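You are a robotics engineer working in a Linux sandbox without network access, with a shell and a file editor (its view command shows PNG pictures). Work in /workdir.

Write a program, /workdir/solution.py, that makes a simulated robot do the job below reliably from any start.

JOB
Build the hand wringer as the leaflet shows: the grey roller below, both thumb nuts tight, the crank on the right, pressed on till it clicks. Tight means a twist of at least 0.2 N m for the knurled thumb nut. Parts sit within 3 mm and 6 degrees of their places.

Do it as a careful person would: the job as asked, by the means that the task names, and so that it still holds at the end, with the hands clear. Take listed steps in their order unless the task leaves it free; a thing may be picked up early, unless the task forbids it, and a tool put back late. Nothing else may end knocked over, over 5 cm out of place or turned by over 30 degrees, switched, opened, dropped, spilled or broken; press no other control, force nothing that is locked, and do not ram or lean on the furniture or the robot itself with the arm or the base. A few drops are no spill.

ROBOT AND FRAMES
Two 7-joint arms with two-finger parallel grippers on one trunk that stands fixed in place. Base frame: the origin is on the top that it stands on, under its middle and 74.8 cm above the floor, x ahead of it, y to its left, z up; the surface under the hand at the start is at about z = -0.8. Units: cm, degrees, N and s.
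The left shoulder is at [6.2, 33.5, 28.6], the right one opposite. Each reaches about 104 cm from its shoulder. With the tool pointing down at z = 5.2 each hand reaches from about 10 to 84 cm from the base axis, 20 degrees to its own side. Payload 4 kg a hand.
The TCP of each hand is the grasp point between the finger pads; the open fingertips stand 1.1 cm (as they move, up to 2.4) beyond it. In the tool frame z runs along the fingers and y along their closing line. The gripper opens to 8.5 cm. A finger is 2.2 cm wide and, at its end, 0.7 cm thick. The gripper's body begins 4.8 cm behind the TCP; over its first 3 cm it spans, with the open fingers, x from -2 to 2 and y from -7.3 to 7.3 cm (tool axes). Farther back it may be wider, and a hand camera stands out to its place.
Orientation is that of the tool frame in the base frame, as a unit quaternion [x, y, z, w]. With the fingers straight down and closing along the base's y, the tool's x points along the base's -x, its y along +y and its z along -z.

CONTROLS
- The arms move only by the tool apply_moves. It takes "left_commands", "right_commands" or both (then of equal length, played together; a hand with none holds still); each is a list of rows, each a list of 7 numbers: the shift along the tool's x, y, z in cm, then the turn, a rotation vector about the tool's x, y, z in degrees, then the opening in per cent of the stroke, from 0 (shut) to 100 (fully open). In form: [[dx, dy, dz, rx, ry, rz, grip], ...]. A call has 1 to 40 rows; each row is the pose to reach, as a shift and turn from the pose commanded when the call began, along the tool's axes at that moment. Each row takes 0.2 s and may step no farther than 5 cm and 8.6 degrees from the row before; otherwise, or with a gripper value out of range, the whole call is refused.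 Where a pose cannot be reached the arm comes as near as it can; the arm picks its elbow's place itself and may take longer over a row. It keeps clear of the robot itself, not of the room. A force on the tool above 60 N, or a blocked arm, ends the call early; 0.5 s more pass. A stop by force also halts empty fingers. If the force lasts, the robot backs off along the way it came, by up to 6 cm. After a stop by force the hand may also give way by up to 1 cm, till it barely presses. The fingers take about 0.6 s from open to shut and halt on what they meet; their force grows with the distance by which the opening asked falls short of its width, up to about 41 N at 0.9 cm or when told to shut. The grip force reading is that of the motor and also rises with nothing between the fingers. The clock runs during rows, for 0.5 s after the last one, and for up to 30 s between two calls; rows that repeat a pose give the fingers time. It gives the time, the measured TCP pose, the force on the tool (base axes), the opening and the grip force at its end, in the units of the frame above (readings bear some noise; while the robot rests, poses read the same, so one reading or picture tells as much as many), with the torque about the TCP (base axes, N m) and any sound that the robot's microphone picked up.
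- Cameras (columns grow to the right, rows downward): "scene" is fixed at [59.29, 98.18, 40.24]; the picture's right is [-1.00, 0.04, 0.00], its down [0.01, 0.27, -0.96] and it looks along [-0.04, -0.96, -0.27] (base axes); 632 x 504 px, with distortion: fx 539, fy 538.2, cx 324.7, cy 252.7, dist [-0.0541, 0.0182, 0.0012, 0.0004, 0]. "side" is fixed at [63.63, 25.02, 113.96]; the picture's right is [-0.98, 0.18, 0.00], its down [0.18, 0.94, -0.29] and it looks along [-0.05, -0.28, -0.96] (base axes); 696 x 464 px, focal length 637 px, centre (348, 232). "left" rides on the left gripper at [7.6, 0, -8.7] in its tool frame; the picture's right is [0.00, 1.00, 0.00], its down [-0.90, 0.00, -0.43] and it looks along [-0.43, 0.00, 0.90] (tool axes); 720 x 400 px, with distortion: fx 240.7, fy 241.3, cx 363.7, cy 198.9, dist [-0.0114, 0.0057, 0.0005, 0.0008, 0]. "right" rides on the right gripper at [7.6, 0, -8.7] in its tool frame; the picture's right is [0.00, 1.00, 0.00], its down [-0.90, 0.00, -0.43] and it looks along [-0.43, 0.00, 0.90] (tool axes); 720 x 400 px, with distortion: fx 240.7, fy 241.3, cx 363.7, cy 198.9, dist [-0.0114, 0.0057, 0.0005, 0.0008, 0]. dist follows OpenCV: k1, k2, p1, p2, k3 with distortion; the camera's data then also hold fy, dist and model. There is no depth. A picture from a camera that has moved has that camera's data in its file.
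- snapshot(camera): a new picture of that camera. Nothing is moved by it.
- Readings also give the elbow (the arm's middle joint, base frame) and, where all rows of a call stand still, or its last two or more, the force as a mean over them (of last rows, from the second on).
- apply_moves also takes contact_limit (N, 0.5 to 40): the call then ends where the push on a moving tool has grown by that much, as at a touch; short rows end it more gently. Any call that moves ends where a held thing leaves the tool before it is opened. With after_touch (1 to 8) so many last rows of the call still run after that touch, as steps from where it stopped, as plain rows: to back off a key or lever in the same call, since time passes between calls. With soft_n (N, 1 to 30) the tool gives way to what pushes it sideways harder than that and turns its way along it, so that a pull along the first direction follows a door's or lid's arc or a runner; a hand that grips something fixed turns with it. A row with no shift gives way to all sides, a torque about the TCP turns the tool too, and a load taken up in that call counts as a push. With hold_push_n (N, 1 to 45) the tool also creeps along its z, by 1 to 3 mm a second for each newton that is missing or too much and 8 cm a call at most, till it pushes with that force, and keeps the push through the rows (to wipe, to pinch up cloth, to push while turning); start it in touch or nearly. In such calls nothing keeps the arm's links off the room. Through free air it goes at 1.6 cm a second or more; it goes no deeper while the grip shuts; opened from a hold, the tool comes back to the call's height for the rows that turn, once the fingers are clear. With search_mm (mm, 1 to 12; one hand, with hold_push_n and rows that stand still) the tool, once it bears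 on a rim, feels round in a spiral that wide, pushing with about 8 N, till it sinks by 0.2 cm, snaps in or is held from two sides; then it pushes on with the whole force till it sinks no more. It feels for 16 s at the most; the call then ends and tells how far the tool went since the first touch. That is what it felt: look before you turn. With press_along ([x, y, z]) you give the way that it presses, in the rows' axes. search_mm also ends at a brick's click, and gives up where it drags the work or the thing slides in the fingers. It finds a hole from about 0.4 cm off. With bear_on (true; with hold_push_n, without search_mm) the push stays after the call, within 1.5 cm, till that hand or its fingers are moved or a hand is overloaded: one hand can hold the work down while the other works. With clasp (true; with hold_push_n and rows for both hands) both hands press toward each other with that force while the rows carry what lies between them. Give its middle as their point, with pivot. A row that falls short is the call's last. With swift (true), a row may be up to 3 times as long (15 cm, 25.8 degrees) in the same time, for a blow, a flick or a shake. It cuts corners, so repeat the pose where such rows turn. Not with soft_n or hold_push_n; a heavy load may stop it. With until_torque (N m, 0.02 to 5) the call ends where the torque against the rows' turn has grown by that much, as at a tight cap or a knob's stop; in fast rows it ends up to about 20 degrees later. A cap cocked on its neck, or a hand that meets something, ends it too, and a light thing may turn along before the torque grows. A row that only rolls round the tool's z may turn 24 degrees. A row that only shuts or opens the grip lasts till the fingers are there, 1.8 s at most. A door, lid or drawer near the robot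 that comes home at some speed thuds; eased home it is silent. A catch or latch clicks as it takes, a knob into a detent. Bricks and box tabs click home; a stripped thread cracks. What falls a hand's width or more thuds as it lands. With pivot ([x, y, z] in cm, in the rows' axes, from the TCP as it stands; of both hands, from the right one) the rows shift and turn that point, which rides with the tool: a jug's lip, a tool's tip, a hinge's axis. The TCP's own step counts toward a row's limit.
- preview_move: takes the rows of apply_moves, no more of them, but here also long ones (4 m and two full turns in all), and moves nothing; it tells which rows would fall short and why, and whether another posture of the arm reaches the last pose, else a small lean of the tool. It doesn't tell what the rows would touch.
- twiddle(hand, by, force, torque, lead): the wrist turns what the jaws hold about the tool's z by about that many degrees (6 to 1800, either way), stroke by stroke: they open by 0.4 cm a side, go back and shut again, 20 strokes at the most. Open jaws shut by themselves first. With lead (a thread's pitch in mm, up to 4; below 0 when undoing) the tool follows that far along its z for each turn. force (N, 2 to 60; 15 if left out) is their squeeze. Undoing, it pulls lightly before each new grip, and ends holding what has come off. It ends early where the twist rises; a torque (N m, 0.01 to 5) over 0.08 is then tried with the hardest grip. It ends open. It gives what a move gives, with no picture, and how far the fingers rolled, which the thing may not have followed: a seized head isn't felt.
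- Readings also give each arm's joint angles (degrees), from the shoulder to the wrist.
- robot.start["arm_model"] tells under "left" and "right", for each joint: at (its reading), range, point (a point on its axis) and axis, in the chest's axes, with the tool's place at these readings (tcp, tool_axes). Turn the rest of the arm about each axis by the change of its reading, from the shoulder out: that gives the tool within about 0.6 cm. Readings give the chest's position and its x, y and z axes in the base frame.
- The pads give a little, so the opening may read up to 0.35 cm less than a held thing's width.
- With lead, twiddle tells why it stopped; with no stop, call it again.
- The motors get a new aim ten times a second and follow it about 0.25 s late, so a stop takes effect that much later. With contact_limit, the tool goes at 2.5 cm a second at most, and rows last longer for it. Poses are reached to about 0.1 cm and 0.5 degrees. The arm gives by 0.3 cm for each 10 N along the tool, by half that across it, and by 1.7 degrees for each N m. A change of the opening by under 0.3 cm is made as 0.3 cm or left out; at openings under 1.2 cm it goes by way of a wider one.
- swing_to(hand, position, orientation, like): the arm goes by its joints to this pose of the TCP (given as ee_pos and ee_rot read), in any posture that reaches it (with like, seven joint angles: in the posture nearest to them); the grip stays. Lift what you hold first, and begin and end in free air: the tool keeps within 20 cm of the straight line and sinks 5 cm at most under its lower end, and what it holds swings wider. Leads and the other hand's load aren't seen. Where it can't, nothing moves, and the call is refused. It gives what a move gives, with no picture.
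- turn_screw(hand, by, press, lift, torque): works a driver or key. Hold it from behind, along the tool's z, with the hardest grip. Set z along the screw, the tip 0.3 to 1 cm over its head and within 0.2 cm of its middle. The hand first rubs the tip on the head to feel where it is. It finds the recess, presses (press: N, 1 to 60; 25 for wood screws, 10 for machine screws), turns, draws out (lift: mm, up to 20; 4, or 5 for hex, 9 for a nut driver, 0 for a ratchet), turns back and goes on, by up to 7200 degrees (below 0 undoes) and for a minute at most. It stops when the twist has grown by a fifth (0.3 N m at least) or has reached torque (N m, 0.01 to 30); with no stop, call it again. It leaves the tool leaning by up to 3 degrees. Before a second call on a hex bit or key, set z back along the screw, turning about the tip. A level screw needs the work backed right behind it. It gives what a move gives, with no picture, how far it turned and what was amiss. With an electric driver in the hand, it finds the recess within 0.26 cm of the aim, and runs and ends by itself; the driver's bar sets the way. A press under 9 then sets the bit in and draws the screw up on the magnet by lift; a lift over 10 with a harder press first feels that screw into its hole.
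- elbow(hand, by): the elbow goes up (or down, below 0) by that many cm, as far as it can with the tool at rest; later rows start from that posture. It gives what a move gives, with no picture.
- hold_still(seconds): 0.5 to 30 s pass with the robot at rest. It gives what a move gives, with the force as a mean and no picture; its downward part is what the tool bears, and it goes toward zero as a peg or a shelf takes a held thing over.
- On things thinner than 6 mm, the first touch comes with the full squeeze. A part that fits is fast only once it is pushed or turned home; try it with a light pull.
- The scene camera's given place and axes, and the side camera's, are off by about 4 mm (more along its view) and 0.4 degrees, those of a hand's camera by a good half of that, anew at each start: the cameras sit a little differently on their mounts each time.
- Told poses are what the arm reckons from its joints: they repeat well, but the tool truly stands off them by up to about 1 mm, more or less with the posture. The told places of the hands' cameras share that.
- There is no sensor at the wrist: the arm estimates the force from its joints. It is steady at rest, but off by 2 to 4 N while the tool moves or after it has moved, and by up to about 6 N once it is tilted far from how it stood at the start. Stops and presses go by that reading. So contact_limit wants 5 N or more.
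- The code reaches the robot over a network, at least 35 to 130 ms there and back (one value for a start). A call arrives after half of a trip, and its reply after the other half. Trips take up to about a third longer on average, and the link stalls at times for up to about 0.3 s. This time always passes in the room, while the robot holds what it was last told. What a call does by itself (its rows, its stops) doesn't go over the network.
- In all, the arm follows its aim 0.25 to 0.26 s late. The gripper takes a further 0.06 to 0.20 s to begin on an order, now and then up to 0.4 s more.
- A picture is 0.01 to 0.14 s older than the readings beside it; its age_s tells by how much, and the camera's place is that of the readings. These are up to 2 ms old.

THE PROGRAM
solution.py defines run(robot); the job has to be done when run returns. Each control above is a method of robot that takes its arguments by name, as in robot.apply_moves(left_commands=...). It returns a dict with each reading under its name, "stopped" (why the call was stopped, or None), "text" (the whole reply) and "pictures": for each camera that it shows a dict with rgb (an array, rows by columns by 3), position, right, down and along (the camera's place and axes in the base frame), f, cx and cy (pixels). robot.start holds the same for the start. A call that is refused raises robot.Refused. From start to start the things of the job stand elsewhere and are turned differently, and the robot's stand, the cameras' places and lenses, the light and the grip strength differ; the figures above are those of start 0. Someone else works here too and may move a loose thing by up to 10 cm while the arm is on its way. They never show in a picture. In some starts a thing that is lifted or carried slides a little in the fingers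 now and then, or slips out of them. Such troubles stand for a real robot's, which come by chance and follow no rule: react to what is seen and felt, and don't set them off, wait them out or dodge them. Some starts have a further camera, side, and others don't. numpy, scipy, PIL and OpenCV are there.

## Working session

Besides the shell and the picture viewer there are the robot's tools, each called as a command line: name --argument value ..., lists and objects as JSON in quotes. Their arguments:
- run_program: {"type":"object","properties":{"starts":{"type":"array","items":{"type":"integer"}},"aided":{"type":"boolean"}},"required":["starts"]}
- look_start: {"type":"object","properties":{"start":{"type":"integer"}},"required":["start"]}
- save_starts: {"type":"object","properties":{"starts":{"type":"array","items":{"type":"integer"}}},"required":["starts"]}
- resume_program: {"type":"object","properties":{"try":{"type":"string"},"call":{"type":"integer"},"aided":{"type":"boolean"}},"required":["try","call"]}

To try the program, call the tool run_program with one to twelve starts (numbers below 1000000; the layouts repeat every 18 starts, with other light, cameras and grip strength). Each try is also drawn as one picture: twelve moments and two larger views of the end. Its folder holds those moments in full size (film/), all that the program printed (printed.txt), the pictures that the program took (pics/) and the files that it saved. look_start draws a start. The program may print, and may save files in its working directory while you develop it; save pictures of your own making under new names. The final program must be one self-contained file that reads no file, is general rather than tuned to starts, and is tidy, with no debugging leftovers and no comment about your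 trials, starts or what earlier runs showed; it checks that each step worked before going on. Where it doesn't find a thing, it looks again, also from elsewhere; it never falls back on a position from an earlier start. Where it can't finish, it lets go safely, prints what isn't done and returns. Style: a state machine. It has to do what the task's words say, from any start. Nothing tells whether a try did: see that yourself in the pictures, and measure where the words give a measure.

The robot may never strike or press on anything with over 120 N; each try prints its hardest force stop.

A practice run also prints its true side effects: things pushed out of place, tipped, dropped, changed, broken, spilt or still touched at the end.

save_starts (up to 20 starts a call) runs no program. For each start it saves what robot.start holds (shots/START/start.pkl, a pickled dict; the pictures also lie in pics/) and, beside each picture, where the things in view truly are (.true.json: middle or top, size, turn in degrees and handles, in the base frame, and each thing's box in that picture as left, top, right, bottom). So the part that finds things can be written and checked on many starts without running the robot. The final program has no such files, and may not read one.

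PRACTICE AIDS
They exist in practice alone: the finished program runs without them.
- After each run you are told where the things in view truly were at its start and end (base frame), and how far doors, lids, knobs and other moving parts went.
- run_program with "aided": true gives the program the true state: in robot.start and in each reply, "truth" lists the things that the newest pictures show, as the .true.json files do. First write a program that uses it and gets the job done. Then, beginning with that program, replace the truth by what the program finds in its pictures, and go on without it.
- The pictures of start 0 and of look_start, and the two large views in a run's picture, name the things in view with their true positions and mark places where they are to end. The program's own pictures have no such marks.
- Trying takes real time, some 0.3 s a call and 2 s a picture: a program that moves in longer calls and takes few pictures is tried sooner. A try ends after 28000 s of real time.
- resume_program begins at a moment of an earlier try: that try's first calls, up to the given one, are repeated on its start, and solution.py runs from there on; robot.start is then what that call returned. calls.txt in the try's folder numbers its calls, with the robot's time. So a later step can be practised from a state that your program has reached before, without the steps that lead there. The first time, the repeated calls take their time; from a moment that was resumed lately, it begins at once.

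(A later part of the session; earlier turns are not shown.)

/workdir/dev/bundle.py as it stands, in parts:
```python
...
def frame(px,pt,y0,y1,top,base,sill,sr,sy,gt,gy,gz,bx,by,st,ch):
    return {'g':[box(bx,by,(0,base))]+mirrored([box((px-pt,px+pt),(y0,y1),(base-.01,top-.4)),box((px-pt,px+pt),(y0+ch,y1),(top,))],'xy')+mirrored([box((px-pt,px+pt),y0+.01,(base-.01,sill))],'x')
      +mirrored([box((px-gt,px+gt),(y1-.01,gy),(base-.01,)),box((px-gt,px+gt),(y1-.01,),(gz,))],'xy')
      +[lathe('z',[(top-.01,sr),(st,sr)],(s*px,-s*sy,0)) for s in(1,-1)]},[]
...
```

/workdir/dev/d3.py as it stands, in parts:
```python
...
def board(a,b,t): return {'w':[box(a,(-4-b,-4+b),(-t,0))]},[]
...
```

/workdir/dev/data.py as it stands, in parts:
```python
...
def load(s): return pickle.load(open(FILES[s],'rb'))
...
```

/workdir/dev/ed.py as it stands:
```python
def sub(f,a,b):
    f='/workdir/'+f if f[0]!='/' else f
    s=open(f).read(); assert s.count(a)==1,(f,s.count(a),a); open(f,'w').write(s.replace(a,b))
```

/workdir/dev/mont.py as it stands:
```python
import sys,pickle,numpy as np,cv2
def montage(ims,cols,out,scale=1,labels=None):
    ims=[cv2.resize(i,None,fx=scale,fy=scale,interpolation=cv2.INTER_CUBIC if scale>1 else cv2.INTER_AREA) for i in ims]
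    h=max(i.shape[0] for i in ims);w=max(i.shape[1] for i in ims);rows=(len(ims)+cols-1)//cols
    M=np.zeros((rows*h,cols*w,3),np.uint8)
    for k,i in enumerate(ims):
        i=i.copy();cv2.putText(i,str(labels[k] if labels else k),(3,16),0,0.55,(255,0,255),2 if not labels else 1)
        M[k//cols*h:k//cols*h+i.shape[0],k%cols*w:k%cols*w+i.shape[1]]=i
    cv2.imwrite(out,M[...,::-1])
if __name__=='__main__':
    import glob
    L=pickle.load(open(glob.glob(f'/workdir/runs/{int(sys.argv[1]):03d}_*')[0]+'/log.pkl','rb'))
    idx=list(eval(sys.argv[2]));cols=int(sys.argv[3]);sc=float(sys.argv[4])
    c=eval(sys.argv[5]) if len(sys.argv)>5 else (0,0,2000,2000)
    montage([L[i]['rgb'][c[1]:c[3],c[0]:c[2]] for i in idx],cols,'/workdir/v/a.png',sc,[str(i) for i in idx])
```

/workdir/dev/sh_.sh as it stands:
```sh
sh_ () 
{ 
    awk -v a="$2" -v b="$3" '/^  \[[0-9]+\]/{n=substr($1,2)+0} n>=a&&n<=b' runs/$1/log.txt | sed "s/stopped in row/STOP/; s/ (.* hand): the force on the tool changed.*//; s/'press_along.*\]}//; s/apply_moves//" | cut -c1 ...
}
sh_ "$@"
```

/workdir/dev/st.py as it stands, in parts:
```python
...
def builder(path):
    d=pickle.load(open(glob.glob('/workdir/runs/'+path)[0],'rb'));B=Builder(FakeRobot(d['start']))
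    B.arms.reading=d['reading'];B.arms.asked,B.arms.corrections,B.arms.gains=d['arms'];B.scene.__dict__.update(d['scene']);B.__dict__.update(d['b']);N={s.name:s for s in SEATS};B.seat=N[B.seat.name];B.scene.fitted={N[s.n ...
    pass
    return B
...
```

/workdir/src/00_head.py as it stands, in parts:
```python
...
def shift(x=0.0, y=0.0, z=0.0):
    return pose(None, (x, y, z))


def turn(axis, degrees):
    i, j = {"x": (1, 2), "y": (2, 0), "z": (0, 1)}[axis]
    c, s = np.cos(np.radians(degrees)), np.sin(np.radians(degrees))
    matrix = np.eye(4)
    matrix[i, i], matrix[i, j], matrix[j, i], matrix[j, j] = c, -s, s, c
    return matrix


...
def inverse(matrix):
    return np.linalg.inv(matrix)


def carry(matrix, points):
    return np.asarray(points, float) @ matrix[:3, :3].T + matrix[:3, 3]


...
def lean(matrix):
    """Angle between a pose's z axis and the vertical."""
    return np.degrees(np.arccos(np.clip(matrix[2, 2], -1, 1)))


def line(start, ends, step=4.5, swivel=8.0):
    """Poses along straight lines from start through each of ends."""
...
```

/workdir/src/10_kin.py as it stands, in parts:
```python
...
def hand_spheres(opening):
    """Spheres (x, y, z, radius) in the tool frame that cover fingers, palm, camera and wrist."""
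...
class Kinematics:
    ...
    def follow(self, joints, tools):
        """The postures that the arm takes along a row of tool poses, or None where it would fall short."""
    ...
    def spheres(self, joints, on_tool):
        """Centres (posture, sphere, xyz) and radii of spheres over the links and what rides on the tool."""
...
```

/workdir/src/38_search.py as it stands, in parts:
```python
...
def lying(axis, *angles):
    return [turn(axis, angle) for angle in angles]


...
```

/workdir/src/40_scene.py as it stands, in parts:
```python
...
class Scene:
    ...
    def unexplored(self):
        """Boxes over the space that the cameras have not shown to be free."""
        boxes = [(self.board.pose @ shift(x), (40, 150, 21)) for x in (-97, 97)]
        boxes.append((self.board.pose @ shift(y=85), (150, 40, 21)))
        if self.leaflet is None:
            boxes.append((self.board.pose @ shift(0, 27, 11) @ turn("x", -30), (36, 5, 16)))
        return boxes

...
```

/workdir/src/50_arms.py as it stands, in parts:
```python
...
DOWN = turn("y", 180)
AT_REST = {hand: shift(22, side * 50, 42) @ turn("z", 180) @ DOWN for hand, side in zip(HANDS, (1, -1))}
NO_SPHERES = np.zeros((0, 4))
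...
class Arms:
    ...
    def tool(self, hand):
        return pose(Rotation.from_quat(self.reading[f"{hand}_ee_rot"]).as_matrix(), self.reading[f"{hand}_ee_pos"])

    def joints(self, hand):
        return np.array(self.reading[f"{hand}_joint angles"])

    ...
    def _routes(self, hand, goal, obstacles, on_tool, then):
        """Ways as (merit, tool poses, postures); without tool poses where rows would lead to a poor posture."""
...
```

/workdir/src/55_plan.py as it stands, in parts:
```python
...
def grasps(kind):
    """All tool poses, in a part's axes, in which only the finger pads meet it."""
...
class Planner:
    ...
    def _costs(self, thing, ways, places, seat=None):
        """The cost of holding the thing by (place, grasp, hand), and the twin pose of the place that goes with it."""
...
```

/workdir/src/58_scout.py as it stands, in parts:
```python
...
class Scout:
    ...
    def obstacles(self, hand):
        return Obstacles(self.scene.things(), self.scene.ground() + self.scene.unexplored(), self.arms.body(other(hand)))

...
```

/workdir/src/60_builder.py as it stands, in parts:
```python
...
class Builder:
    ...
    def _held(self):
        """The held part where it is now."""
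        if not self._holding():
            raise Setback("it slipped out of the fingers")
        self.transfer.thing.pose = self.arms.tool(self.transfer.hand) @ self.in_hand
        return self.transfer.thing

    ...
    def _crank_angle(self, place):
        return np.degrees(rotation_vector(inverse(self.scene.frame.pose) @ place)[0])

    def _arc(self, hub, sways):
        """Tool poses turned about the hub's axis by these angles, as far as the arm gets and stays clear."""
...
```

```bash
cd /workdir && python3 dev/sum.py 44; bash dev/sh_.sh 044_start136 383 440 | grep -v "frame\|#" | cut -c1-120
```

```text
044_start136 L10 t=999 cpu=116 |lLin feel@28 |rLin(park) |rLin |gRol |yRol |lpBlo |rpBlo(park) |rpBlo |lSpr |rSpr |tBar |ltNut insp@167 |ltNut [the left arm fell short by 22.5 cm: stopped in row 3 (left hand): the ] reco@186 insp@188 |ltNut feel@204 |rtNut(park) insp@286 |rtNut feel@301 |Cra repl@378 feel@386 <snap@391> [The wringer is built.]
044_start137 L11 t=957 cpu=115 |lLin insp@31 |rLin(park)x2 |rLin |gRol |yRol |lpBlo feel@109 |rpBlo(park) |rpBlo |lSpr |rSpr |tBar |ltNut feel@190 |rtNut(park) |rtNut feel@282 |Cra feel@364 <snap@368> [The wringer is built.]
044_start138 L12 t=34 cpu=42 insp@18 [the right arm found no place to look from] reco@18 insp@18 [the right arm found no place to look from] reco@18 insp@18 [the right arm found no place to look from] reco@18 insp@18 [the right arm found no place to look from] reco@18 insp@18 [the right arm found no place to look from] reco@18 insp@18 [the right arm found no place to look from] reco@18 insp@18 [the right arm found no place to look from] reco@18 insp@18 [the right arm found no place to look from] reco@18 insp@18 [the right arm found no place to look from] reco@18 insp@18 [the right arm found no place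 to look from] reco@18 insp@18 [the right arm found no place to look from] reco@18 insp@18 [the right arm found no place to look from] reco@18 insp@18 [the right arm found no place to look from] reco@18 insp@18 [the right arm found no place to look from] reco@18 insp@18 [the right arm found no place to look from] reco@18 
044_start139 L13 t=928 cpu=114 insp@18 |lLin |rLin(park) insp@37 |rLin(park)x2 |rLin |gRol |yRol |lpBlo |rpBlo(park) |rpBlo |lSpr |rSpr |tBar |ltNut feel@196 |rtNut feel@278 |Cra <snap@366> [The wringer is built.]
044_start140 L14 t=934 cpu=135 insp@18 |lLin |rLin(park) |rLin feel@58 |gRol |yRol |lpBlo |rpBlo |lSpr |rSpr(park) |rSpr |tBar |ltNut <thud@174> [the left arm fell short by 8.7 cm: stopped in row 5 (left hand): the h] reco@174 insp@176 |ltNut feel@195 |rtNut(park) |rtNut feel@287 |Cra <snap@375> [The wringer is built.]
044_start142 L16 t=855 cpu=57 |lLin |rLin |gRol |yRol |lpBlo |rpBlo |lSpr |rSpr |tBar |ltNut feel@150 |rtNut feel@233 |Cra swx2 feel@320 <snap@328> [The wringer is built.]
044_start143 L17 t=837 cpu=86 insp@18 |lLin |rLin |gRol |yRol |lpBlo |rpBlo |lSpr insp@117 |rSpr swx3 |tBar <thud@145> [the right arm fell short by 22.7 cm: stopped in row 6 (right hand): th] reco@145 insp@147 [there is no clear way for the right arm] |tBar feel@163 |ltNut feel@179 |rtNut feel@260 |Cra feel@342 <snap@349> [The wringer is built.]
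  [383] align t=933 cpu=114 [4.54 0.02 0.31]
    search crank 0.68 err[-0.02  0.03  0.1 ] tilt120/88 yaw1.7
    search crank 0.69 err[-0.05  0.02  0.09] tilt120/88 yaw2.2
  [385] insert t=934 cpu=114 [2.07 0.09 0.28]
  [386] feel t=938 cpu=114 [1.48 0.08 0.05]
  [387] insert t=942 cpu=114 [0.07 0.1  3.21]
  [388] press t=944 cpu=114 [0.08 0.01 0.6 ]
  [393] turn_down t=951 cpu=114 [0.03 0.02 0.44]
    search crank 0.78 err[ 0.03 -0.07 -0.02] tilt124/90 yaw1.4
    search crank 0.79 err[0.06 0.06 0.06] tilt123/90 yaw2.3
  [400] turn_down t=960 cpu=114 [-0.03  0.07  0.63]
    search crank 0.79 err[ 0.   -0.05  0.01] tilt120/90 yaw1.1
    search crank 0.80 err[ 0.03 -0.07 -0.03] tilt121/90 yaw0.6
  [407] turn_down t=970 cpu=115 [0.   0.05 0.63]
    search crank 0.79 err[0.08 0.02 0.04] tilt118/90 yaw1.4
    search crank 0.79 err[0.11 0.   0.01] tilt119/90 yaw0.8
  [414] turn_down t=978 cpu=115 [-0.01  0.1   0.52]
    search crank 0.81 err[0.06 0.   0.05] tilt118/90 yaw0.4
    search crank 0.82 err[ 0.08 -0.01  0.04] tilt119/90 yaw0.2
  [421] turn_down t=988 cpu=116 [-0.02  0.14  0.56]
    search crank 0.80 err[0.04 0.01 0.04] tilt118/90 yaw0.3
    search crank 0.80 err[ 0.06 -0.02  0.01] tilt119/90 yaw-0.1
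  [428] turn_down t=996 cpu=116 [0.   0.16 0.56]
    search crank 0.80 err[ 0.06 -0.    0.05] tilt118/90 yaw0.4
    search crank 0.80 err[ 0.08 -0.03  0.02] tilt119/90 yaw0.0
  [431] choose t=999 cpu=116 
  [431] finish t=999 cpu=116 
The wringer is built.
```

View /workdir/runs/044_start143/film.png

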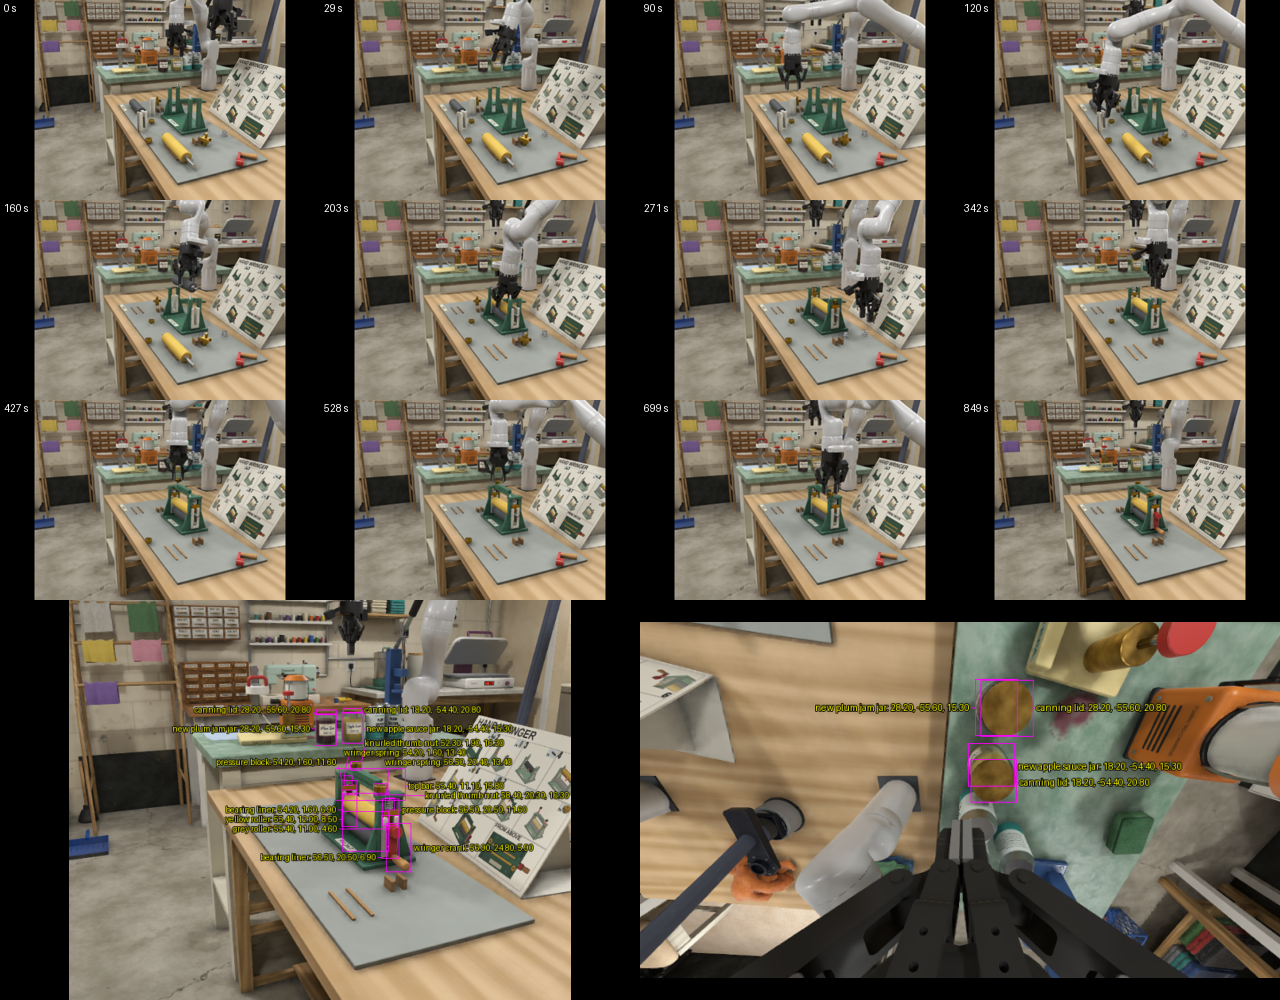

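```bash
cd /workdir && ls runs/044_start143/film; bash dev/sh_.sh 044_start143 119 135 | grep -v "frame\|search" | cut -c1-200; cd dev; python3 - <<'EOF'
import cv2,glob,pickle,core
from mont import montage
fs=sorted(glob.glob('../runs/044_start143/film/*.png'))
montage([cv2.imread(f)[0:200,200:560,::-1] for f in fs[:12]],4,'/workdir/v/a.png',0.9,[f.split('/')[-1] for f in fs])
import json
for f in sorted(glob.glob('../shots/*/pics/*scene.true.json')+glob.glob('../shots/*/*scene.true.json'),key=lambda f:int(f.split('/')[2]))[:18]:
    d=json.load(open(f));d=d['things'] if isinstance(d,dict) else d
    print(f.split('/')[2],[(t['name'],t.get('centre'),t.get('size')) for t in d if t['name']=='jar sealer'])
EOF
```

```text
00_0s.png
01_29s.png
02_90s.png
03_120s.png
04_160s.png
05_203s.png
06_271s.png
07_342s.png
08_427s.png
09_528s.png
10_699s.png
11_849s.png
  [121] choose t=299 cpu=56 
== right spring: left cost 2.6 fitting True lean 0>0 w1.9
  [121] approach t=299 cpu=57 
      #123 swing_to left {} F[1.9, -1.9, -2.2] M[0.3, 0.33, 0.06] o2.69 p[53.3, 2.58, 24.49] 
      like [35. 46.  5. 50. -2. 94.  9.] got [35.3, 45.6, 5.3, 49.8, -2.3, 94.3, 9.0]
      #124 swing_to left {} F[0.3, -1.5, 0.0] M[0.15, 0.1, -0.03] o2.69 p[48.08, 27.95, 24.5] 
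      like [-38.  40. -78.  94.  40.  79. 172.] got [-37.3, 40.1, -76.6, 93.3, 39.5, 79.1, 172.4]
      #125 swing_to left {} F[0.2, 0.5, 0.8] M[-0.09, 0.03, 0.06] o2.69 p[55.38, 27.05, 9.57] 
      like [-27.  57. -64.  92.  54.  67. 167.] got [-27.4, 58.0, -66.0, 91.6, 56.3, 69.0, 166.0]
  [127] grip t=319 cpu=62 
      #128  left {'contact_limit': 8.0} F[0.1, 0.2, 1.5] M[-0.07, 0.11, 0.03] o2.69 p[55.52, 27.0, 3.56] 
  [129] lift t=324 cpu=62 
  [130] carry_over t=325 cpu=62 
  [132] align t=332 cpu=63 [5.94 0.21 0.51]
      #133  left {'contact_limit': 8.0} F[-0.4, -1.7, 0.6] M[0.22, 0.04, 0.03] o1.87 p[56.58, 20.53, 17.78] 
  [134] insert t=334 cpu=63 [2.45 0.08 0.5 ]
      #135  left {'contact_limit': 8.0} F[-1.6, -1.9, 1.2] M[0.2, -0.07, 0.08] o1.87 p[56.48, 20.54, 15.29] STOP 20
  [135] release t=339 cpu=63 [-0.04  0.04  0.47]
0 []
1 []
2 []
4 []
5 []
6 []
7 []
8 []
9 []
10 []
11 []
12 []
13 []
14 []
15 []
16 []
17 []
18 []
```

View /workdir/v/a.png

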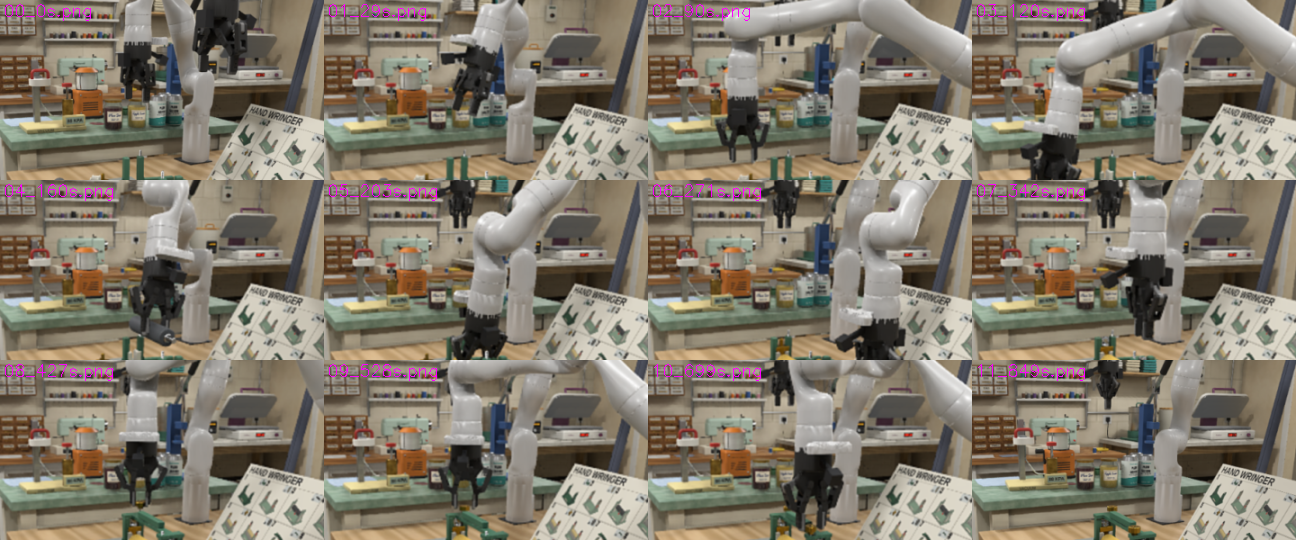

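```bash
cd /workdir && bash dev/sh_.sh 044_start143 328 370 | grep -v "frame\|search" | grep -v "left" | cut -c1-160; ls runs/044_start143/*.pkl | tail -5; cat dev/st.py; cd dev; python3 - <<'EOF'
from st import *
import json
for f in sorted(glob.glob('../runs/04[34]*/ov/*.pkl')):
    T=pickle.load(open(f,'rb'))[-1]
    s=[t for t in T or() if t['name']=='jar sealer']
    if s:
        B=builder(f.split('/')[2]+'/st018_choose.pkl');print(f,s[0]['centre'],s[0].get('size'),carry(inverse(B.scene.board.pose),s[0]['centre']));break
EOF
```

```text
  [330] choose t=780 cpu=84 
  [330] approach t=780 cpu=84 
  [332] grip t=783 cpu=84 
  [334] lift t=788 cpu=84 
  [335] carry_over t=789 cpu=84 
  [337] back_up t=791 cpu=85 [4.42 0.02 1.97]
      #339  right {'contact_limit': 8.0} F[-1.6, 2.4, -1.1] M[-0.08, -0.05, -0.37] o0.0 p[53.72, -2.18, 8.71] 
  [339] align t=800 cpu=85 [4.49 0.   1.95]
  [341] insert t=802 cpu=85 [2.1  0.12 1.18]
  [342] feel t=805 cpu=85 [1.4  0.07 0.34]
  [343] insert t=808 cpu=85 [-0.04  0.04  0.96]
  [344] press t=810 cpu=85 [-0.05  0.02  0.41]
  [353] turn_down t=822 cpu=85 [-0.23  0.05  0.52]
  [360] turn_down t=835 cpu=86 [0.01 0.05 0.54]
  [363] choose t=837 cpu=86 
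  [363] finish t=837 cpu=86 
The wringer is built.
runs/044_start143/st249_choose.pkl
runs/044_start143/st330_choose.pkl
runs/044_start143/st353_turn_down.pkl
runs/044_start143/st360_turn_down.pkl
runs/044_start143/st363_choose.pkl
from data import *
def builder(path):
    d=pickle.load(open(glob.glob('/workdir/runs/'+path)[0],'rb'));B=Builder(FakeRobot(d['start']))
    B.arms.reading=d['reading'];B.arms.asked,B.arms.corrections,B.arms.gains=d['arms'];B.scene.__dict__.update(d['scene']);B.__dict__.update(d['b']);N={s.name:s for s in SEATS};B.seat=N[B.seat.name];B.scene.fitted={N[s.name]:p for s,p in B.scene.fitted.items()}
    pass
    return B
import json
def views_at(run,B,first,last):
    d=glob.glob('/workdir/runs/'+run)[0];calls=[int(l.split()[0]) for l in open(d+'/calls.txt') if 'snapshot' in l]
    fs=sorted((f for f in glob.glob(d+'/pics/*.png') if '/000_' not in f),key=lambda f:int(f.split('/')[-1].split('_')[0]));assert len(fs)==len(calls),(len(fs),len(calls));out=[]
    for n,f in zip(calls,fs):
        if first<=n<=last:
            j=json.load(open(f[:-4]+'.json'));j['rgb']=cv2.imread(f)[...,::-1].copy();h=f.split('_')[-1][:-4]
            st=B.arms.robot.start;p0=st['pictures'][h];cam=lambda p:pose(np.array([p['right'],p['down'],p['along']]).T,p['position'])
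            j={**p0,**j};v=View(h,j,B.arms.corrections[h],B.arms.gains[h]);v.mask_gripper(cam(j)@inverse(cam(p0))@rtool(st,h),8.5);v.n=n;out.append(v)
    return out
../runs/043_start127/ov/034.pkl [125.4, -3.9, 22.7] [23.0, 16.0, 26.0] [-79.51   1.66  22.11]
```

```bash
cd /workdir/dev; cat > t.py <<'EOF'
from st import *
B=builder('044_start143/st363_choose.pkl');A=B.arms;h='right';K=A.kinematics[h];Bi=inverse(B.scene.board.pose)
print(A.joints(h),lean(A.tool(h)),carry(Bi,AT_REST[h][:3,3]))
goal0=A.tool(h)
def show(goal,then):
  for m,tools,post in A._routes(h,goal,(B.scout.obstacles(h),),hand_spheres(0),line(goal,then,2.)):
    print(m,tools is not None,post.round())
    if m>=1.5:
        J=K.follow(A.joints(h),tools);c,r=K.spheres(J,hand_spheres(0))
        for j,cc in zip(J,c):
            p=carry(Bi,cc);print('  ',np.round(j),p[0].round(),p[p[:,0].argmin()].round())
        break
show(AT_REST[h],[])
B=builder('044_start143/st330_choose.pkl');A=B.arms;print(A.joints(h));show(goal0,[])
EOF
python3 t.py | awk 'NR<4 || NR%2==0' | head -70
```

```text
[-20.2  65.5 -29.7 105.1 103.4 -44.9 -18.6] 109.86845915504578 [-64.64  29.73  41.45]
1.5 True [[-21.  49. -32. 107. 107. -49. -36.]
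 [-47. -11.  -0.  95.  -0.  96.  47.]]
   [-21.  60. -30. 106. 105. -46. -25.] [-14.   4.  12.] [-59.  13.  50.]
   [-22.  47. -31. 107. 104. -45. -33.] [-15.   1.  19.] [-58.  18.  57.]
   [-23.  44. -29. 106.  98. -37. -29.] [-20.  -6.  19.] [-58.  20.  59.]
   [-25.  41. -27. 105.  92. -29. -24.] [-26. -12.  19.] [-59.  22.  60.]
   [-26.  37. -25. 105.  86. -22. -20.] [-33. -16.  20.] [-58.  24.  62.]
   [-26.  33. -21. 104.  81. -15. -16.] [-41. -19.  21.] [-58.  26.  63.]
   [-26.  30. -17. 103.  78.  -7. -15.] [-49. -20.  23.] [-57.  28.  65.]
   [-36.  28. -28. 102.  81.   7. -16.] [-58. -20.  25.] [-61. -16.  34.]
   [-42.  25. -32. 101.  72.  19.  -8.] [-66. -16.  28.] [-68. -12.  37.]
   [-47.  21. -33. 101.  64.  29.  -2.] [-73. -11.  30.] [-74. -11.  30.]
   [-52.  17. -35. 100.  54.  40.   5.] [-79.  -4.  32.] [-79.  -4.  32.]
   [-58.  12. -35.  99.  43.  50.  13.] [-81.   5.  34.] [-82.   5.  34.]
   [-66.   5. -35.  97.  29.  62.  24.] [-80.  14.  35.] [-81.  15.  45.]
   [-72.  -2. -32.  96.  14.  74.  36.] [-75.  22.  36.] [-78.  22.  46.]
   [-76.  -8. -26.  95.   1.  88.  49.] [-68.  28.  38.] [-73.  27.  47.]
[-22.7 -12.4  18.1  96.1   3.6  95.7  40.7]
 [ -0.  60.  -0. 106.  89. -69. -15.]]
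   [-22.  -7.  15.  97.  11.  82.  36.] [-71.  24.  37.] [-75.  24.  47.]
   [-21.  -1.  13.  98.  19.  67.  30.] [-76.  17.  36.] [-78.  17.  46.]
   [-19.   5.  11.  99.  28.  51.  24.] [-79.   7.  35.] [-80.   8.  35.]
   [-16.  11.  10. 100.  35.  37.  18.] [-79.  -1.  34.] [-79.  -1.  34.]
   [-13.  16.  10. 101.  42.  23.  13.] [-75. -10.  32.] [-75. -10.  32.]
   [-10.  21.  10. 102.  46.  11.  11.] [-69. -16.  29.] [-70. -12.  39.]
   [-10.  26.   7. 103.  48.  -1.  11.] [-61. -20.  26.] [-63. -10.  32.]
   [-13.  30.  -1. 103.  50.  -8.  12.] [-53. -22.  23.] [-58. -11.  30.]
   [-18.  34. -11. 104.  56. -13.  11.] [-45. -22.  20.] [-55.  25.  63.]
   [-23.  40. -21. 104.  66. -17.   7.] [-37. -19.  17.] [-57.  22.  61.]
   [-26.  46. -30. 105.  78. -20.  -1.] [-29. -15.  14.] [-60.  20.  58.]
   [-27.  52. -35. 105.  91. -26. -11.] [-22.  -9.  12.] [-61.  17.  54.]
   [-25.  56. -35. 106. 101. -34. -20.] [-17.  -2.  12.] [-61.  15.  52.]
   [-23.  65. -35. 106. 107. -41. -22.] [-14.   4.   9.] [-61.  11.  46.]
```

```bash
cd /workdir/dev; cat > t.py <<'EOF'
from ed import sub
sub('src/40_scene.py','''        boxes = [(self.board.pose @ shift(x), (40, 150, 21)) for x in (-97, 97)]
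''','''        boxes = [(self.board.pose @ shift(side * (beyond + 40)), (40, 150, height))
                 for side in (-1, 1) for beyond, height in ((57, 23), (66, 48))]
''')
sub('src/50_arms.py','shift(22, side * 50, 42)','shift(25, side * 43, 53)')
EOF
python3 t.py; cat mc.py | head -50; sed -n 1,227p ../src/55_plan.py
```

```text
"""Monte Carlo of fallen parts: mc.py seed n"""
from q1 import *
R={'liner':[(turn('y',90),.6),(turn('x',90),.4)],'block':[(turn('y',90),.6),(turn('x',58),.16),(turn('x',90),.12),(turn('x',122),.12)],'spring':[(turn('x',90),.85),(np.eye(4),.15)],
'nut':[(turn('x',90),.2),(turn('x',46),.3),(turn('x',180),.3),(np.eye(4),.2)],'bar':[(np.eye(4),.6),(turn('x',142),.3),(turn('x',180),.1)],'crank':[(RESTS['crank'][0][0],.4),(RESTS['crank'][0][1],.4),(turn('y',-90),.2)],'grey roller':[(np.eye(4),1)],'yellow roller':[(np.eye(4),1)]}
def case(i):
    r=np.random.default_rng(i);k=r.choice([0,1,2,39]+list(range(4,18)));n=r.integers(12);S,A=scene_of(k);P=Planner(S,A)
    for seat in SEATS[:n+1]:
        c=[t for t in S.loose if t.kind==seat.kind];t=c[r.integers(len(c))];S.loose.remove(t)
        if seat is not SEATS[n]: S.fitted[seat]=shift(*seat.position)
    F=S.frame.pose;a=carry(inverse(F),t.middle)[:2];b=np.array(seat.position[:2]);O=Obstacles(S.things())
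    while 1:
        p=a+(b-a)*r.uniform()+r.normal(0,4,2);rest=R[t.kind][r.choice(len(R[t.kind]),p=[x[1] for x in R[t.kind]])][0]
        z=.95 if (np.abs(p)<[11,6]).all() else 0 if (np.abs(p+[0,4])<BOARD_HALF).all() else -.9
        if p[1]<-22: continue
        t.pose=F@shift(*p,z)@resting(t.kind,rest,r.uniform(0,360,1))[0];sp=np.c_[t.shape.points[::5],np.zeros(len(t.shape.points[::5]))]
        if O.tool_clearance(shift(z=.03)@t.pose,sp)[0]>0 and Obstacles(boxes=S.ground()).tool_clearance(t.pose,sp)[0]>-.25: break
    S.loose.append(t);return k,S,P,t,seat
def solve(P,t,seat):
    o=''
    for n in range(5):
        T=P.plan(t,seat)
        if not np.isfinite(T.cost):
            try: h,a,b=P.dragging(t)
            except Setback: return o+'FAIL'
            t.pose=b@inverse(a)@t.pose;p=carry(inverse(P.scene.frame.pose),t.middle)
            if (np.abs(p[:2])>[12.5,7.5]).any(): t.pose=shift(z=P.scene.frame.pose[2,3]-carry(t.pose,t.shape.corners)[:,2].min())@t.pose
            o+=f'D{h[0]}{180-lean(a):.0f}{p.round(1)}'.replace(' ',',');continue
        o+=f"{T.hand[0].upper()}{T.cost:.0f}"
        if T.fitting: return o
        t.pose=T.goal;o+='+'
    return o+'FAIL(loop)'
if __name__=='__main__':
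  for i in (range(int(sys.argv[1]),int(sys.argv[2])) if len(sys.argv)==3 else map(int,sys.argv[1:])):
    k,S,P,t,seat=case(i);d=f'{i} L{k} {seat.name} at{carry(inverse(S.frame.pose),t.middle).round(1)} lean{lean(t.pose):.0f}';t0=time.time()
    print(d,solve(P,t,seat),f'{time.time()-t0:.0f}s',flush=True)


# ---------------------------------------------------------------- choosing grasps

# A way to pinch a part: axes whose y is the closing line, how wide it is there, where, how far the fingertips reach
# past that point, how unwelcome that pinch is, and whether the part can be fitted with it.
Pinch = namedtuple("Pinch", "axes width centre overlap cost fitting")
ALONG_X, ALONG_Y, ALONG_Z = turn("z", 90), np.eye(4), turn("x", 90)
ASKEW = lying("x", -20, 20)
ROLLER_PINCHES = [Pinch(ALONG_Y, 4.0, (x, 0, 0), 0.9, abs(x) / 4, True) for x in (-3.5, -2, 0, 2, 3.5)]
PINCHES = {
    "liner": [Pinch(ALONG_X, 2.3, (0, 0, 6.9), 0.8, 0, True),
              *(Pinch(ALONG_X, 2.3, (0, 0, z), 0.8, 0.2, False) for z in (1.3, 4.1)),
              *(Pinch(ALONG_Y, 3.4, (0, 0, z), 0.2, 1, False) for z in (1.3, 6.9)),
              Pinch(ALONG_Y, 3.4, (0, 0, 4.1), 0.3, 0.5, False),
              *(Pinch(axes @ skew, width + 0.3, (0, 0, 4.1), 0.0, 5, False)
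                for axes, width in ((ALONG_X, 2.3), (ALONG_Y, 3.4)) for skew in lying("z", -15, 15))],
    "block": [Pinch(ALONG_X, 2.3, (0, 0, 2.48), 0.5, 0, True), Pinch(ALONG_Y, 3.4, (0, 0, 2.48), 0.4, 0.5, False),
              *(Pinch(axes, 0.95, (0, 0, 4.4), 0.5, 1.5, False) for axes in lying("z", 0, 45, 90, 135)),
              Pinch(ALONG_Z, 5.0, (0, 0, 2.5), 0.3, 2, False)],
    "spring": [Pinch(ALONG_X, 1.9, (0, 0, 1.3), 0.7, 0, True), Pinch(ALONG_X, 1.9, (0, 0, 1.1), 0.0, 1, False),
               Pinch(ALONG_Z, 2.2, (0, 0, 1.1), 0.0, 2, False)],
    "nut": [Pinch(ALONG_X, 2.58, (0, 0, 1.15), 0.65, 0, True), Pinch(ALONG_X, 2.58, (0, 0, 1.2), 0.3, 1, False),
            Pinch(ALONG_X, 2.58, (0, 0, 1.1), 0.0, 3, False), Pinch(ALONG_X, 1.45, (0, 0, 0.3), 0.1, 4, False)],
    "bar": [*(Pinch(ALONG_Y, 1.6, (x, 0, 1.7), overlap, abs(x) / 8 + cost, True)
              for x in (-2.5, 0, 2.5) for overlap, cost in ((0.7, 0), (0.2, 1))),
            *(Pinch(skew, 2.1, (0, 0, 1.8), 0.3, 4, False) for skew in ASKEW),
            Pinch(ALONG_Y, 2.0, (0, 0, 0.4), 0.5, 1, False), Pinch(ALONG_Z, 2.32, (0, 0, 1.16), 0.6, 1, False),
            *(Pinch(ALONG_X, 2.2, (POST_X, y, 0.39), 0.3, 4, False) for y in (-2.3, 2.3))],
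    "grey roller": ROLLER_PINCHES,
    "yellow roller": ROLLER_PINCHES,
    "crank": [Pinch(ALONG_Z, 2.36, (2.15, 0, 0), 0.65, 0, True), Pinch(ALONG_Z, 2.36, (1.9, 0, 0), 0.2, 1, True),
              *(Pinch(ALONG_Z @ skew, 2.36, (2.15, 0, 0), 0.3, 2, True) for skew in ASKEW),
              Pinch(ALONG_Y, 2.36, (1.4, 0, 0), 0.5, 0, True), Pinch(ALONG_X, 0.78, (0.39, 0, -3.0), 0.4, 1, False)],
}
# How a part may be put down between two grasps; from some of these it tips on by itself.
PARKING_RESTS = {"liner": lying("x", 0, 90) + lying("y", 90), "block": lying("x", 0, 58) + lying("y", 90),
                 "spring": lying("x", 0, 90), "nut": lying("x", 0, 46, 105, 180), "bar": lying("x", 0, 40, 70, 142),
                 "crank": RESTS["crank"][0] + lying("y", -90)}
FINGER_PLAY, STROKE = 0.8, 180

Grasp = namedtuple("Grasp", "tool pinch")
Transfer = namedtuple("Transfer", "cost hand thing grasp start goal fitting")


@functools.cache
def grasps(kind):
    """All tool poses, in a part's axes, in which only the finger pads meet it."""
    itself, found = Obstacles([Thing(kind, np.eye(4))]), []
    for pinch, flip, angle in itertools.product(PINCHES[kind], (0, 180), range(-180, 180, 15)):
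        tool = (shift(*pinch.centre) @ pinch.axes @ turn("z", flip) @ DOWN @ turn("y", angle)
                @ shift(z=pinch.overlap - fingertip(pinch.width)))
        way_in = [tool @ shift(z=-back) for back in range(4)]
        if itself.tool_clearance(way_in, hand_spheres(pinch.width + 0.5)).min() > 0.12:
            found.append(Grasp(tool, pinch))
    return found


def twins(kind, step=15):
    """Turns that leave a part looking the same."""
    about_z = [turn("z", angle) for angle in range(0, 360, step if kind in ROUND else 180)]
    if kind == "spring":
        return about_z + [shift(z=2.2) @ turn("x", 180) @ twin for twin in about_z]
    if kind.endswith("roller"):
        return [twin @ roll for twin in about_z[:1 + (kind == "grey roller")] for roll in lying("x", 0, -12, 12)]
    return about_z[:1] if kind == "crank" else about_z


class Planner:
    """Finds the hand and grasp that take a part to its seat, by way of a place on the board where that is needed."""

    REGRASP, STAND_OFF, BACK_OFF, DRAG = 6.0, 6.0, 2.5, 5.0

    def __init__(self, scene, arms):
        self.scene, self.arms = scene, arms
        self.failures = []

    def plan_any(self, things, seat):
        return min((self.plan(thing, seat) for thing in things), key=lambda transfer: transfer.cost)

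    def plan(self, thing, seat, held=None):
        """The next transfer of a thing toward its seat; held is the transfer under way, if it is in the fingers."""
        ways = grasps(thing.kind) + ([held.grasp] if held else [])
        picking, starts = self._costs(thing, ways, [thing.pose])
        if held:
            picking[:] = np.inf
            picking[0, -1, HANDS.index(held.hand)] = 0
        fitting, goals = self._costs(thing, ways, self.scene.frame.pose @ seated_poses(seat), seat)
        direct = self._cheapest(thing, ways, picking + fitting, starts, inverse(self.scene.frame.pose) @ goals, True)
        if direct.cost < picking.min() + fitting.min() + self.REGRASP:
            return direct
        parking, parks = self._costs(thing, ways, self._parks(thing))
        extra = self.REGRASP * (2 if thing.kind.endswith("roller") else 1)
        onward = fitting.min(axis=0)
        for _ in range(2):
            from_park = parking + (parking + onward).min(axis=(1, 2), keepdims=True) + extra
            onward = np.minimum(onward, from_park.min(axis=0))
        return min(direct, self._cheapest(thing, ways, picking + from_park, starts, parks, False), key=lambda t: t.cost)

    def laying(self, hand, load):
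        """The tool pose that lays a load lowest on a roomy spot of the board, however it sits in the fingers."""
        spheres, tools, heights = np.vstack([load, hand_spheres(self.arms.opening(hand) + FINGER_PLAY)]), [], []
        for spot, yaw, tilt in itertools.product(self._roomy_spots(np.zeros((1, 4))), range(0, 360, 30), range(-45, 46, 5)):
            tool = turn("z", yaw) @ DOWN @ turn("y", tilt) @ shift(*-load[:, :3].mean(axis=0))
            heights.append((spheres[:, 3] - carry(tool, spheres[:, :3])[:, 2]).max())
            tools.append(spot @ shift(z=heights[-1]) @ tool)
        gaps = Obstacles(self.scene.things()).tool_clearance(tools, spheres)
        return tools[np.argmin(3 * np.array(heights) - 3 * gaps + self.strain(hand, np.array(tools)))]

    def dragging(self, thing):
        """The hand, and its first and last pose, whose shut fingertips best draw a thing out into the open."""
        scene, body = self.scene, thing.shape.spheres(shift(z=0.7) @ thing.pose)
        around, middle = Obstacles(scene.things(thing), scene.ground() + scene.unexplored()), body[:, :3].mean(axis=0)
        ways = self.DRAG * np.array(lying("z", *range(0, 360, 15)))[:, :3, 0]
        gaps = np.array([around.tool_clearance([shift(*(share * way)) for way in ways], body, 6)
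                         for share in np.linspace(0, 1, 9)])
        off_board = (np.abs(carry(inverse(scene.board.pose), middle + ways)[:, :2]) - BOARD_HALF + 4).max(axis=1)
        headroom = around.tool_clearance([shift(*(middle + way)) for way in ways], np.array([[0, 0, 5.0, 0]]), 15)
        way = ways[np.argmax(headroom + 20 * (gaps.min(axis=0) - gaps[0]) - 3 * np.maximum(off_board, 0))]
        inner = carry(thing.pose, thing.shape.inner)
        x, y, z = inner[np.linalg.norm(inner - inner.mean(axis=0), axis=1).argmin()]
        top = carry(thing.pose, thing.shape.points)
        top = top[np.linalg.norm(top[:, :2] - (x, y), axis=1) < 1.2, 2].max(initial=z)
        poses = lattice(np.arange(0, 360, 15), np.arange(-50, 51, 10), (-0.8, 0, 0.8))
        tools = np.array([shift(x, y, top) @ turn("z", yaw) @ DOWN @ turn("y", tilt) @ shift(aside, 0, -fingertip(0))
                          for yaw, tilt, aside in poses])
        path = [shift(*offset) @ tools for offset in (2 * UP, 0 * UP, way)]
        tight = self._tightness(np.min([around.tool_clearance(p, hand_spheres(0), 1) for p in path], axis=0), 0.0, 1)
        costs = tight + (poses[:, 1] / 25) ** 2 + np.abs(poses[:, 2])
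        costs = np.array([costs + np.max([self.strain(hand, p) for p in path], axis=0) for hand in HANDS])
        if np.isinf(costs.min()):
            raise Setback("no hand can take it as it lies")
        hand, index = np.unravel_index(costs.argmin(), costs.shape)
        return HANDS[hand], tools[index], shift(*way) @ tools[index]

    @staticmethod
    def _cheapest(thing, ways, costs, starts, goals, fitting):
        place, way, hand = np.unravel_index(costs.argmin(), costs.shape)
        return Transfer(costs.min(), HANDS[hand], thing, ways[way], starts[0, way, hand], goals[place, way, hand], fitting)

    def _roomy_spots(self, spheres, without=None):
        """In each patch of the board, the spot that leaves these spheres and a hand over them the most room."""
        cells = lattice(np.arange(-31, 32, 2), np.arange(-10, 13, 2), (0,))
        spots, patches = self.scene.board.pose @ [shift(*cell) for cell in cells], cells[:, :2] // 16 @ (2, 1)
        around = Obstacles(self.scene.things(without))
        room = around.tool_clearance(spots, spheres, 6)
        usable = (room > 1) & (np.abs(cells[:, None, :2] + spheres[:, :2]) < BOARD_HALF).all(axis=(1, 2))
        room += around.tool_clearance(spots, np.array([[0, 0, 9.0, 0]]), 12) / 2 - np.abs(cells[:, 0]) / 20
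        return [spots[np.where(usable & (patches == patch), room, -np.inf).argmax()] for patch in set(patches[usable])]

    def _parks(self, thing):
        """Poses in which the thing could rest at roomy spots of the board."""
        return [spot @ place for rest in PARKING_RESTS.get(thing.kind, [np.eye(4)])
                for place in lying("z", *range(0, 360, 30)) @ resting(thing.kind, rest, np.zeros(1))[0]
                for spot in self._roomy_spots(thing.shape.spheres(place), thing)]

    def _costs(self, thing, ways, places, seat=None):
        """The cost of holding the thing by (place, grasp, hand), and the twin pose of the place that goes with it."""
        scene, poses = self.scene, np.array(places)[:, None] @ twins(thing.kind, 15 if len(places) == 1 else 180)
        tools = poses[:, :, None] @ [grasp.tool for grasp in ways]
        raised, rolled, steep = np.moveaxis(np.degrees(np.arcsin(np.clip(tools[..., 2, :3], -1, 1))), -1, 0)
        slant = 90 + steep
        costs = np.where(slant < 63, (slant / 35) ** 2 + np.abs(rolled) / 12, np.inf) + [g.pinch.cost for g in ways]
        things, ground = Obstacles(scene.things(thing), scene.unexplored()), Obstacles(boxes=scene.ground())
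        if seat:
            long = thing.shape.radius > 8
            costs += np.abs(raised - 22 * long) / (15 if long else 60)
            costs[..., [not grasp.pinch.fitting for grasp in ways]] = np.inf
            costs[(slant > 1) & (seat.kind == "nut")] = np.inf
            away = scene.frame.pose[:3, :3] @ way_out(seat) * hover_distance(seat)
        else:
            away = 3 * UP
        widths = np.array([grasp.pinch.width for grasp in ways])
        for width in set(widths):
            chosen = np.isfinite(costs) & (widths == width)
            spheres = hand_spheres(width + FINGER_PLAY)
            spheres[spheres[:, 2] < -9, 3] += 1.5 if seat and seat.kind == "crank" else 0.6
            costs[chosen] += self._tightness(ground.tool_clearance(tools[chosen], spheres, 0.6), 0.18, 0.6)
            chosen &= np.isfinite(costs)
            path = [shift(*(share * away)) @ tools[chosen] for share in np.linspace(0, 1, 8 if seat else 1)]
            path += [tools[chosen] @ shift(z=-back) for back in (2, 4, self.STAND_OFF)]
            costs[chosen] += self._tightness(np.min([things.tool_clearance(p, spheres, 1) for p in path], axis=0), 0.1, 1)
        chosen, both = np.isfinite(costs), np.stack([costs, costs], axis=-1)
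        path = (shift(*away) @ tools[chosen], tools[chosen] @ shift(z=-self.STAND_OFF))
        for index, hand in enumerate(HANDS):
            kinematics = self.arms.kinematics[hand]
            both[chosen, index] += np.max([self.strain(hand, tools[chosen]), *map(kinematics.strain, path)], axis=0)
            if seat and seat.kind == "nut":
                wrist = kinematics.signs[6] * kinematics.postures(tools[chosen], (0,))[0][:, 0, 6]
                both[chosen, index] += np.abs(wrist + STROKE / 2) / 20
            if seat and seat.kind == "crank":
                pressing = kinematics.postures(scene.frame.pose @ shift(15, 0, 9) @ DOWN)[0][0, 0]
                both[..., index] += self.backstop(other(hand), self.arms.body(hand, pressing))[0]
        return both.min(axis=1), poses[np.arange(len(poses))[:, None, None], both.argmin(axis=1)]

    @staticmethod
    def _tightness(gaps, least, ample):
        return np.where(gaps >= least, 2 * (ample - gaps) / (ample - least), np.inf)

    def strain(self, hand, tools):
        """How hard tool poses are to reach past the tall things and the other arm; those that failed count more."""
        kinematics, idle = self.arms.kinematics[hand], other(hand)
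        costs = kinematics.strain(tools)
        within = np.isfinite(costs)
        centres, radii = kinematics.spheres(kinematics.postures(tools[within], (0,))[0][:, 0], NO_SPHERES)
        resting_arm = [(shift(x, y, 60), (7, 7, 25)) for x, y, _ in (self.arms.kinematics[idle].shoulder, AT_REST[idle][:3, 3])]
        tall = Obstacles([thing for thing in self.scene.things() if thing.shape.high[2] > 15], resting_arm)
        across = -centres[:, -1, 1] * np.sign(kinematics.shoulder[1])
        costs[within] += self._tightness(tall.clearance(centres, radii, 5), 0.8, 5) + np.maximum(across, 0) / 20
        for failed in (tool for failed_hand, tool in self.failures if failed_hand == hand):
            alike = (tools[:, :3, :3] * failed[:3, :3]).sum(axis=(1, 2)) > 1 + 2 * np.cos(np.radians(20))
            costs += 5 * (alike & (np.linalg.norm(tools[:, :3, 3] - failed[:3, 3], axis=1) < 3))
        return costs

    def backstop(self, hand, other_arm):
        """The cost and pose with which a hand's shut fingers best stand against the left end of the crank's shaft."""
        frame, kinematics, spheres = self.scene.frame.pose, self.arms.kinematics[hand], hand_spheres(0)
        tools = frame @ [shift(-10.9, 0, 7.9) @ turn("x", sway) @ turn("y", -tilt) @ DOWN @ shift(0.8, 0, -fingertip(0))
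                         @ turn("z", roll) for sway, tilt, roll
                         in lattice(np.arange(-75, 76, 15), np.arange(10, 71, 10), np.arange(0, 360, 90))]
        around = Obstacles(self.scene.things(), self.scene.ground() + self.scene.unexplored())
        between = Obstacles(spheres=other_arm).clearance(
            *kinematics.spheres(kinematics.postures(tools, (0,))[0][:, 0], spheres), 6)
        costs = (np.maximum(self.strain(hand, tools), self.strain(hand, shift(*(-self.BACK_OFF * frame[:3, 0])) @ tools))
                 + self._tightness(between, 1.5, 6) + np.abs(tools[:, :3, 2] @ frame[:3, 1])
                 + self._tightness(around.tool_clearance(tools, spheres[spheres[:, 2] < -1.5]), 0.25, 3))
        return costs.min(), tools[costs.argmin()]
```

```bash
cd /workdir; bash dev/sh_.sh 044_start136 370 382 | grep -v "frame\|#" | cut -c1-120; cd dev; cat > t.py <<'EOF'
from st import *
B=builder('044_start136/st400_turn_down.pkl');A=B.arms;h=B.transfer.hand;F=B.scene.frame.pose
print(h,A.joints(h),lean(A.tool(h)),'\n',(inverse(F)@A.tool(h)).round(2),'\n',inverse(B.in_hand).round(2))
t=B._held();hub=t.pose;ang=B._crank_angle(hub);print(ang,len(B._arc(hub,np.arange(0,40,5))),len(B._arc(hub,-np.arange(0,40,5))))
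ways=[g for g in grasps('crank') if g.pinch.fitting]
for a0 in range(-180,180,30):
    if a0==0: continue
    hub=F@shift(*B.seat.position)@turn('x',a0);sw=np.linspace(0,-a0,abs(a0)//5+1)
    t0=time.time();c,_=B.planner._costs(t,ways,hub@lying('x',*sw));c=np.maximum.accumulate(c,axis=0)
    print(a0,[(int(sw[np.isfinite(c[...,k]).any(axis=1)][-1]) if np.isfinite(c[0,:,k]).any() else None) for k in(0,1)],c.min(axis=(1,2))[::3].round(1),f'{time.time()-t0:.1f}')
EOF
python3 t.py
```

```text
  [371] choose t=891 cpu=108 
== crank: left cost 9.5 fitting True lean 16>10 w2.36
  [371] approach t=891 cpu=109 
    search crank 0.82 err[-0.01 -0.08 -0.  ] tilt86/88 yaw-0.5
  [373] grip t=897 cpu=109 
  [375] lift t=902 cpu=109 
  [376] carry_over t=904 cpu=109 
    search crank 0.53 err[ 0.05 -0.07 -0.15] tilt60/91 yaw-0.1
    search crank 0.66 err[-0.08 -0.02  0.13] tilt61/91 yaw-0.1
  [378] replan t=911 cpu=110 [4.69 0.44 4.13]
  [378] carry_over t=911 cpu=113 
    search crank 0.68 err[-0.02  0.12  0.07] tilt120/88 yaw1.6
    search crank 0.70 err[-0.02  0.08  0.05] tilt120/88 yaw1.4
  [381] back_up t=926 cpu=113 [4.54 0.   0.31]
left [  20.9   44.5   17.7  107.7  -47.9   72.3 -111.3] 135.6389727096702 
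 [[ 1.   -0.01  0.07 12.95]
 [-0.06 -0.72  0.7  -1.48]
 [ 0.05 -0.7  -0.71  9.42]
 [ 0.    0.    0.    1.  ]] 
 [[ 1.   -0.01  0.06  1.84]
 [ 0.06 -0.26 -0.97  1.99]
 [ 0.03  0.97 -0.25  0.65]
 [ 0.    0.    0.    1.  ]]
119.44032404294775 1 1Traceback (most recent call last):
  File "/workdir/dev/t.py", line 9, in <module>
    t0=time.time();c,_=B.planner._costs(t,ways,hub@lying('x',*sw));c=np.maximum.accumulate(c,axis=0)
       ^^^^
NameError: name 'time' is not defined. Did you forget to import 'time'?
```

```bash
cd /workdir/dev; sed -i 's/^from st import \*/from st import *\nimport time/' t.py; python3 t.py | tail -11
```

```text
-180 [None, None] [inf inf inf inf inf inf inf inf inf inf inf inf inf] 0.3
-150 [120, 65] [7.1 7.1 7.1 7.1 7.1 7.1 8.6 9.7 9.7 inf inf] 0.2
-120 [110, 75] [3.5 3.5 3.5 3.5 3.7 5.7 8.3 9.4 inf] 0.2
-90 [80, 45] [1.4 2.7 3.7 5.4 6.9 9.4 inf] 0.2
-60 [60, 15] [ 3.7  5.4  6.9  9.4 10. ] 0.1
-30 [30, 30] [3.9 3.9 3.9] 0.1
30 [-30, -10] [3.9 3.9 3.9] 0.1
60 [-60, -40] [3.5 4.8 7.1 8.7 8.7] 0.1
90 [-80, -70] [ 1.4  2.3  3.5  5.   7.1 10.6  inf] 0.2
120 [-110, -60] [ 3.7  3.7  3.7  3.7  3.7  6.   8.6 10.6  inf] 0.2
150 [-120, None] [6.9 6.9 6.9 6.9 6.9 6.9 8.3 8.3 9.7 inf inf] 0.3
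```

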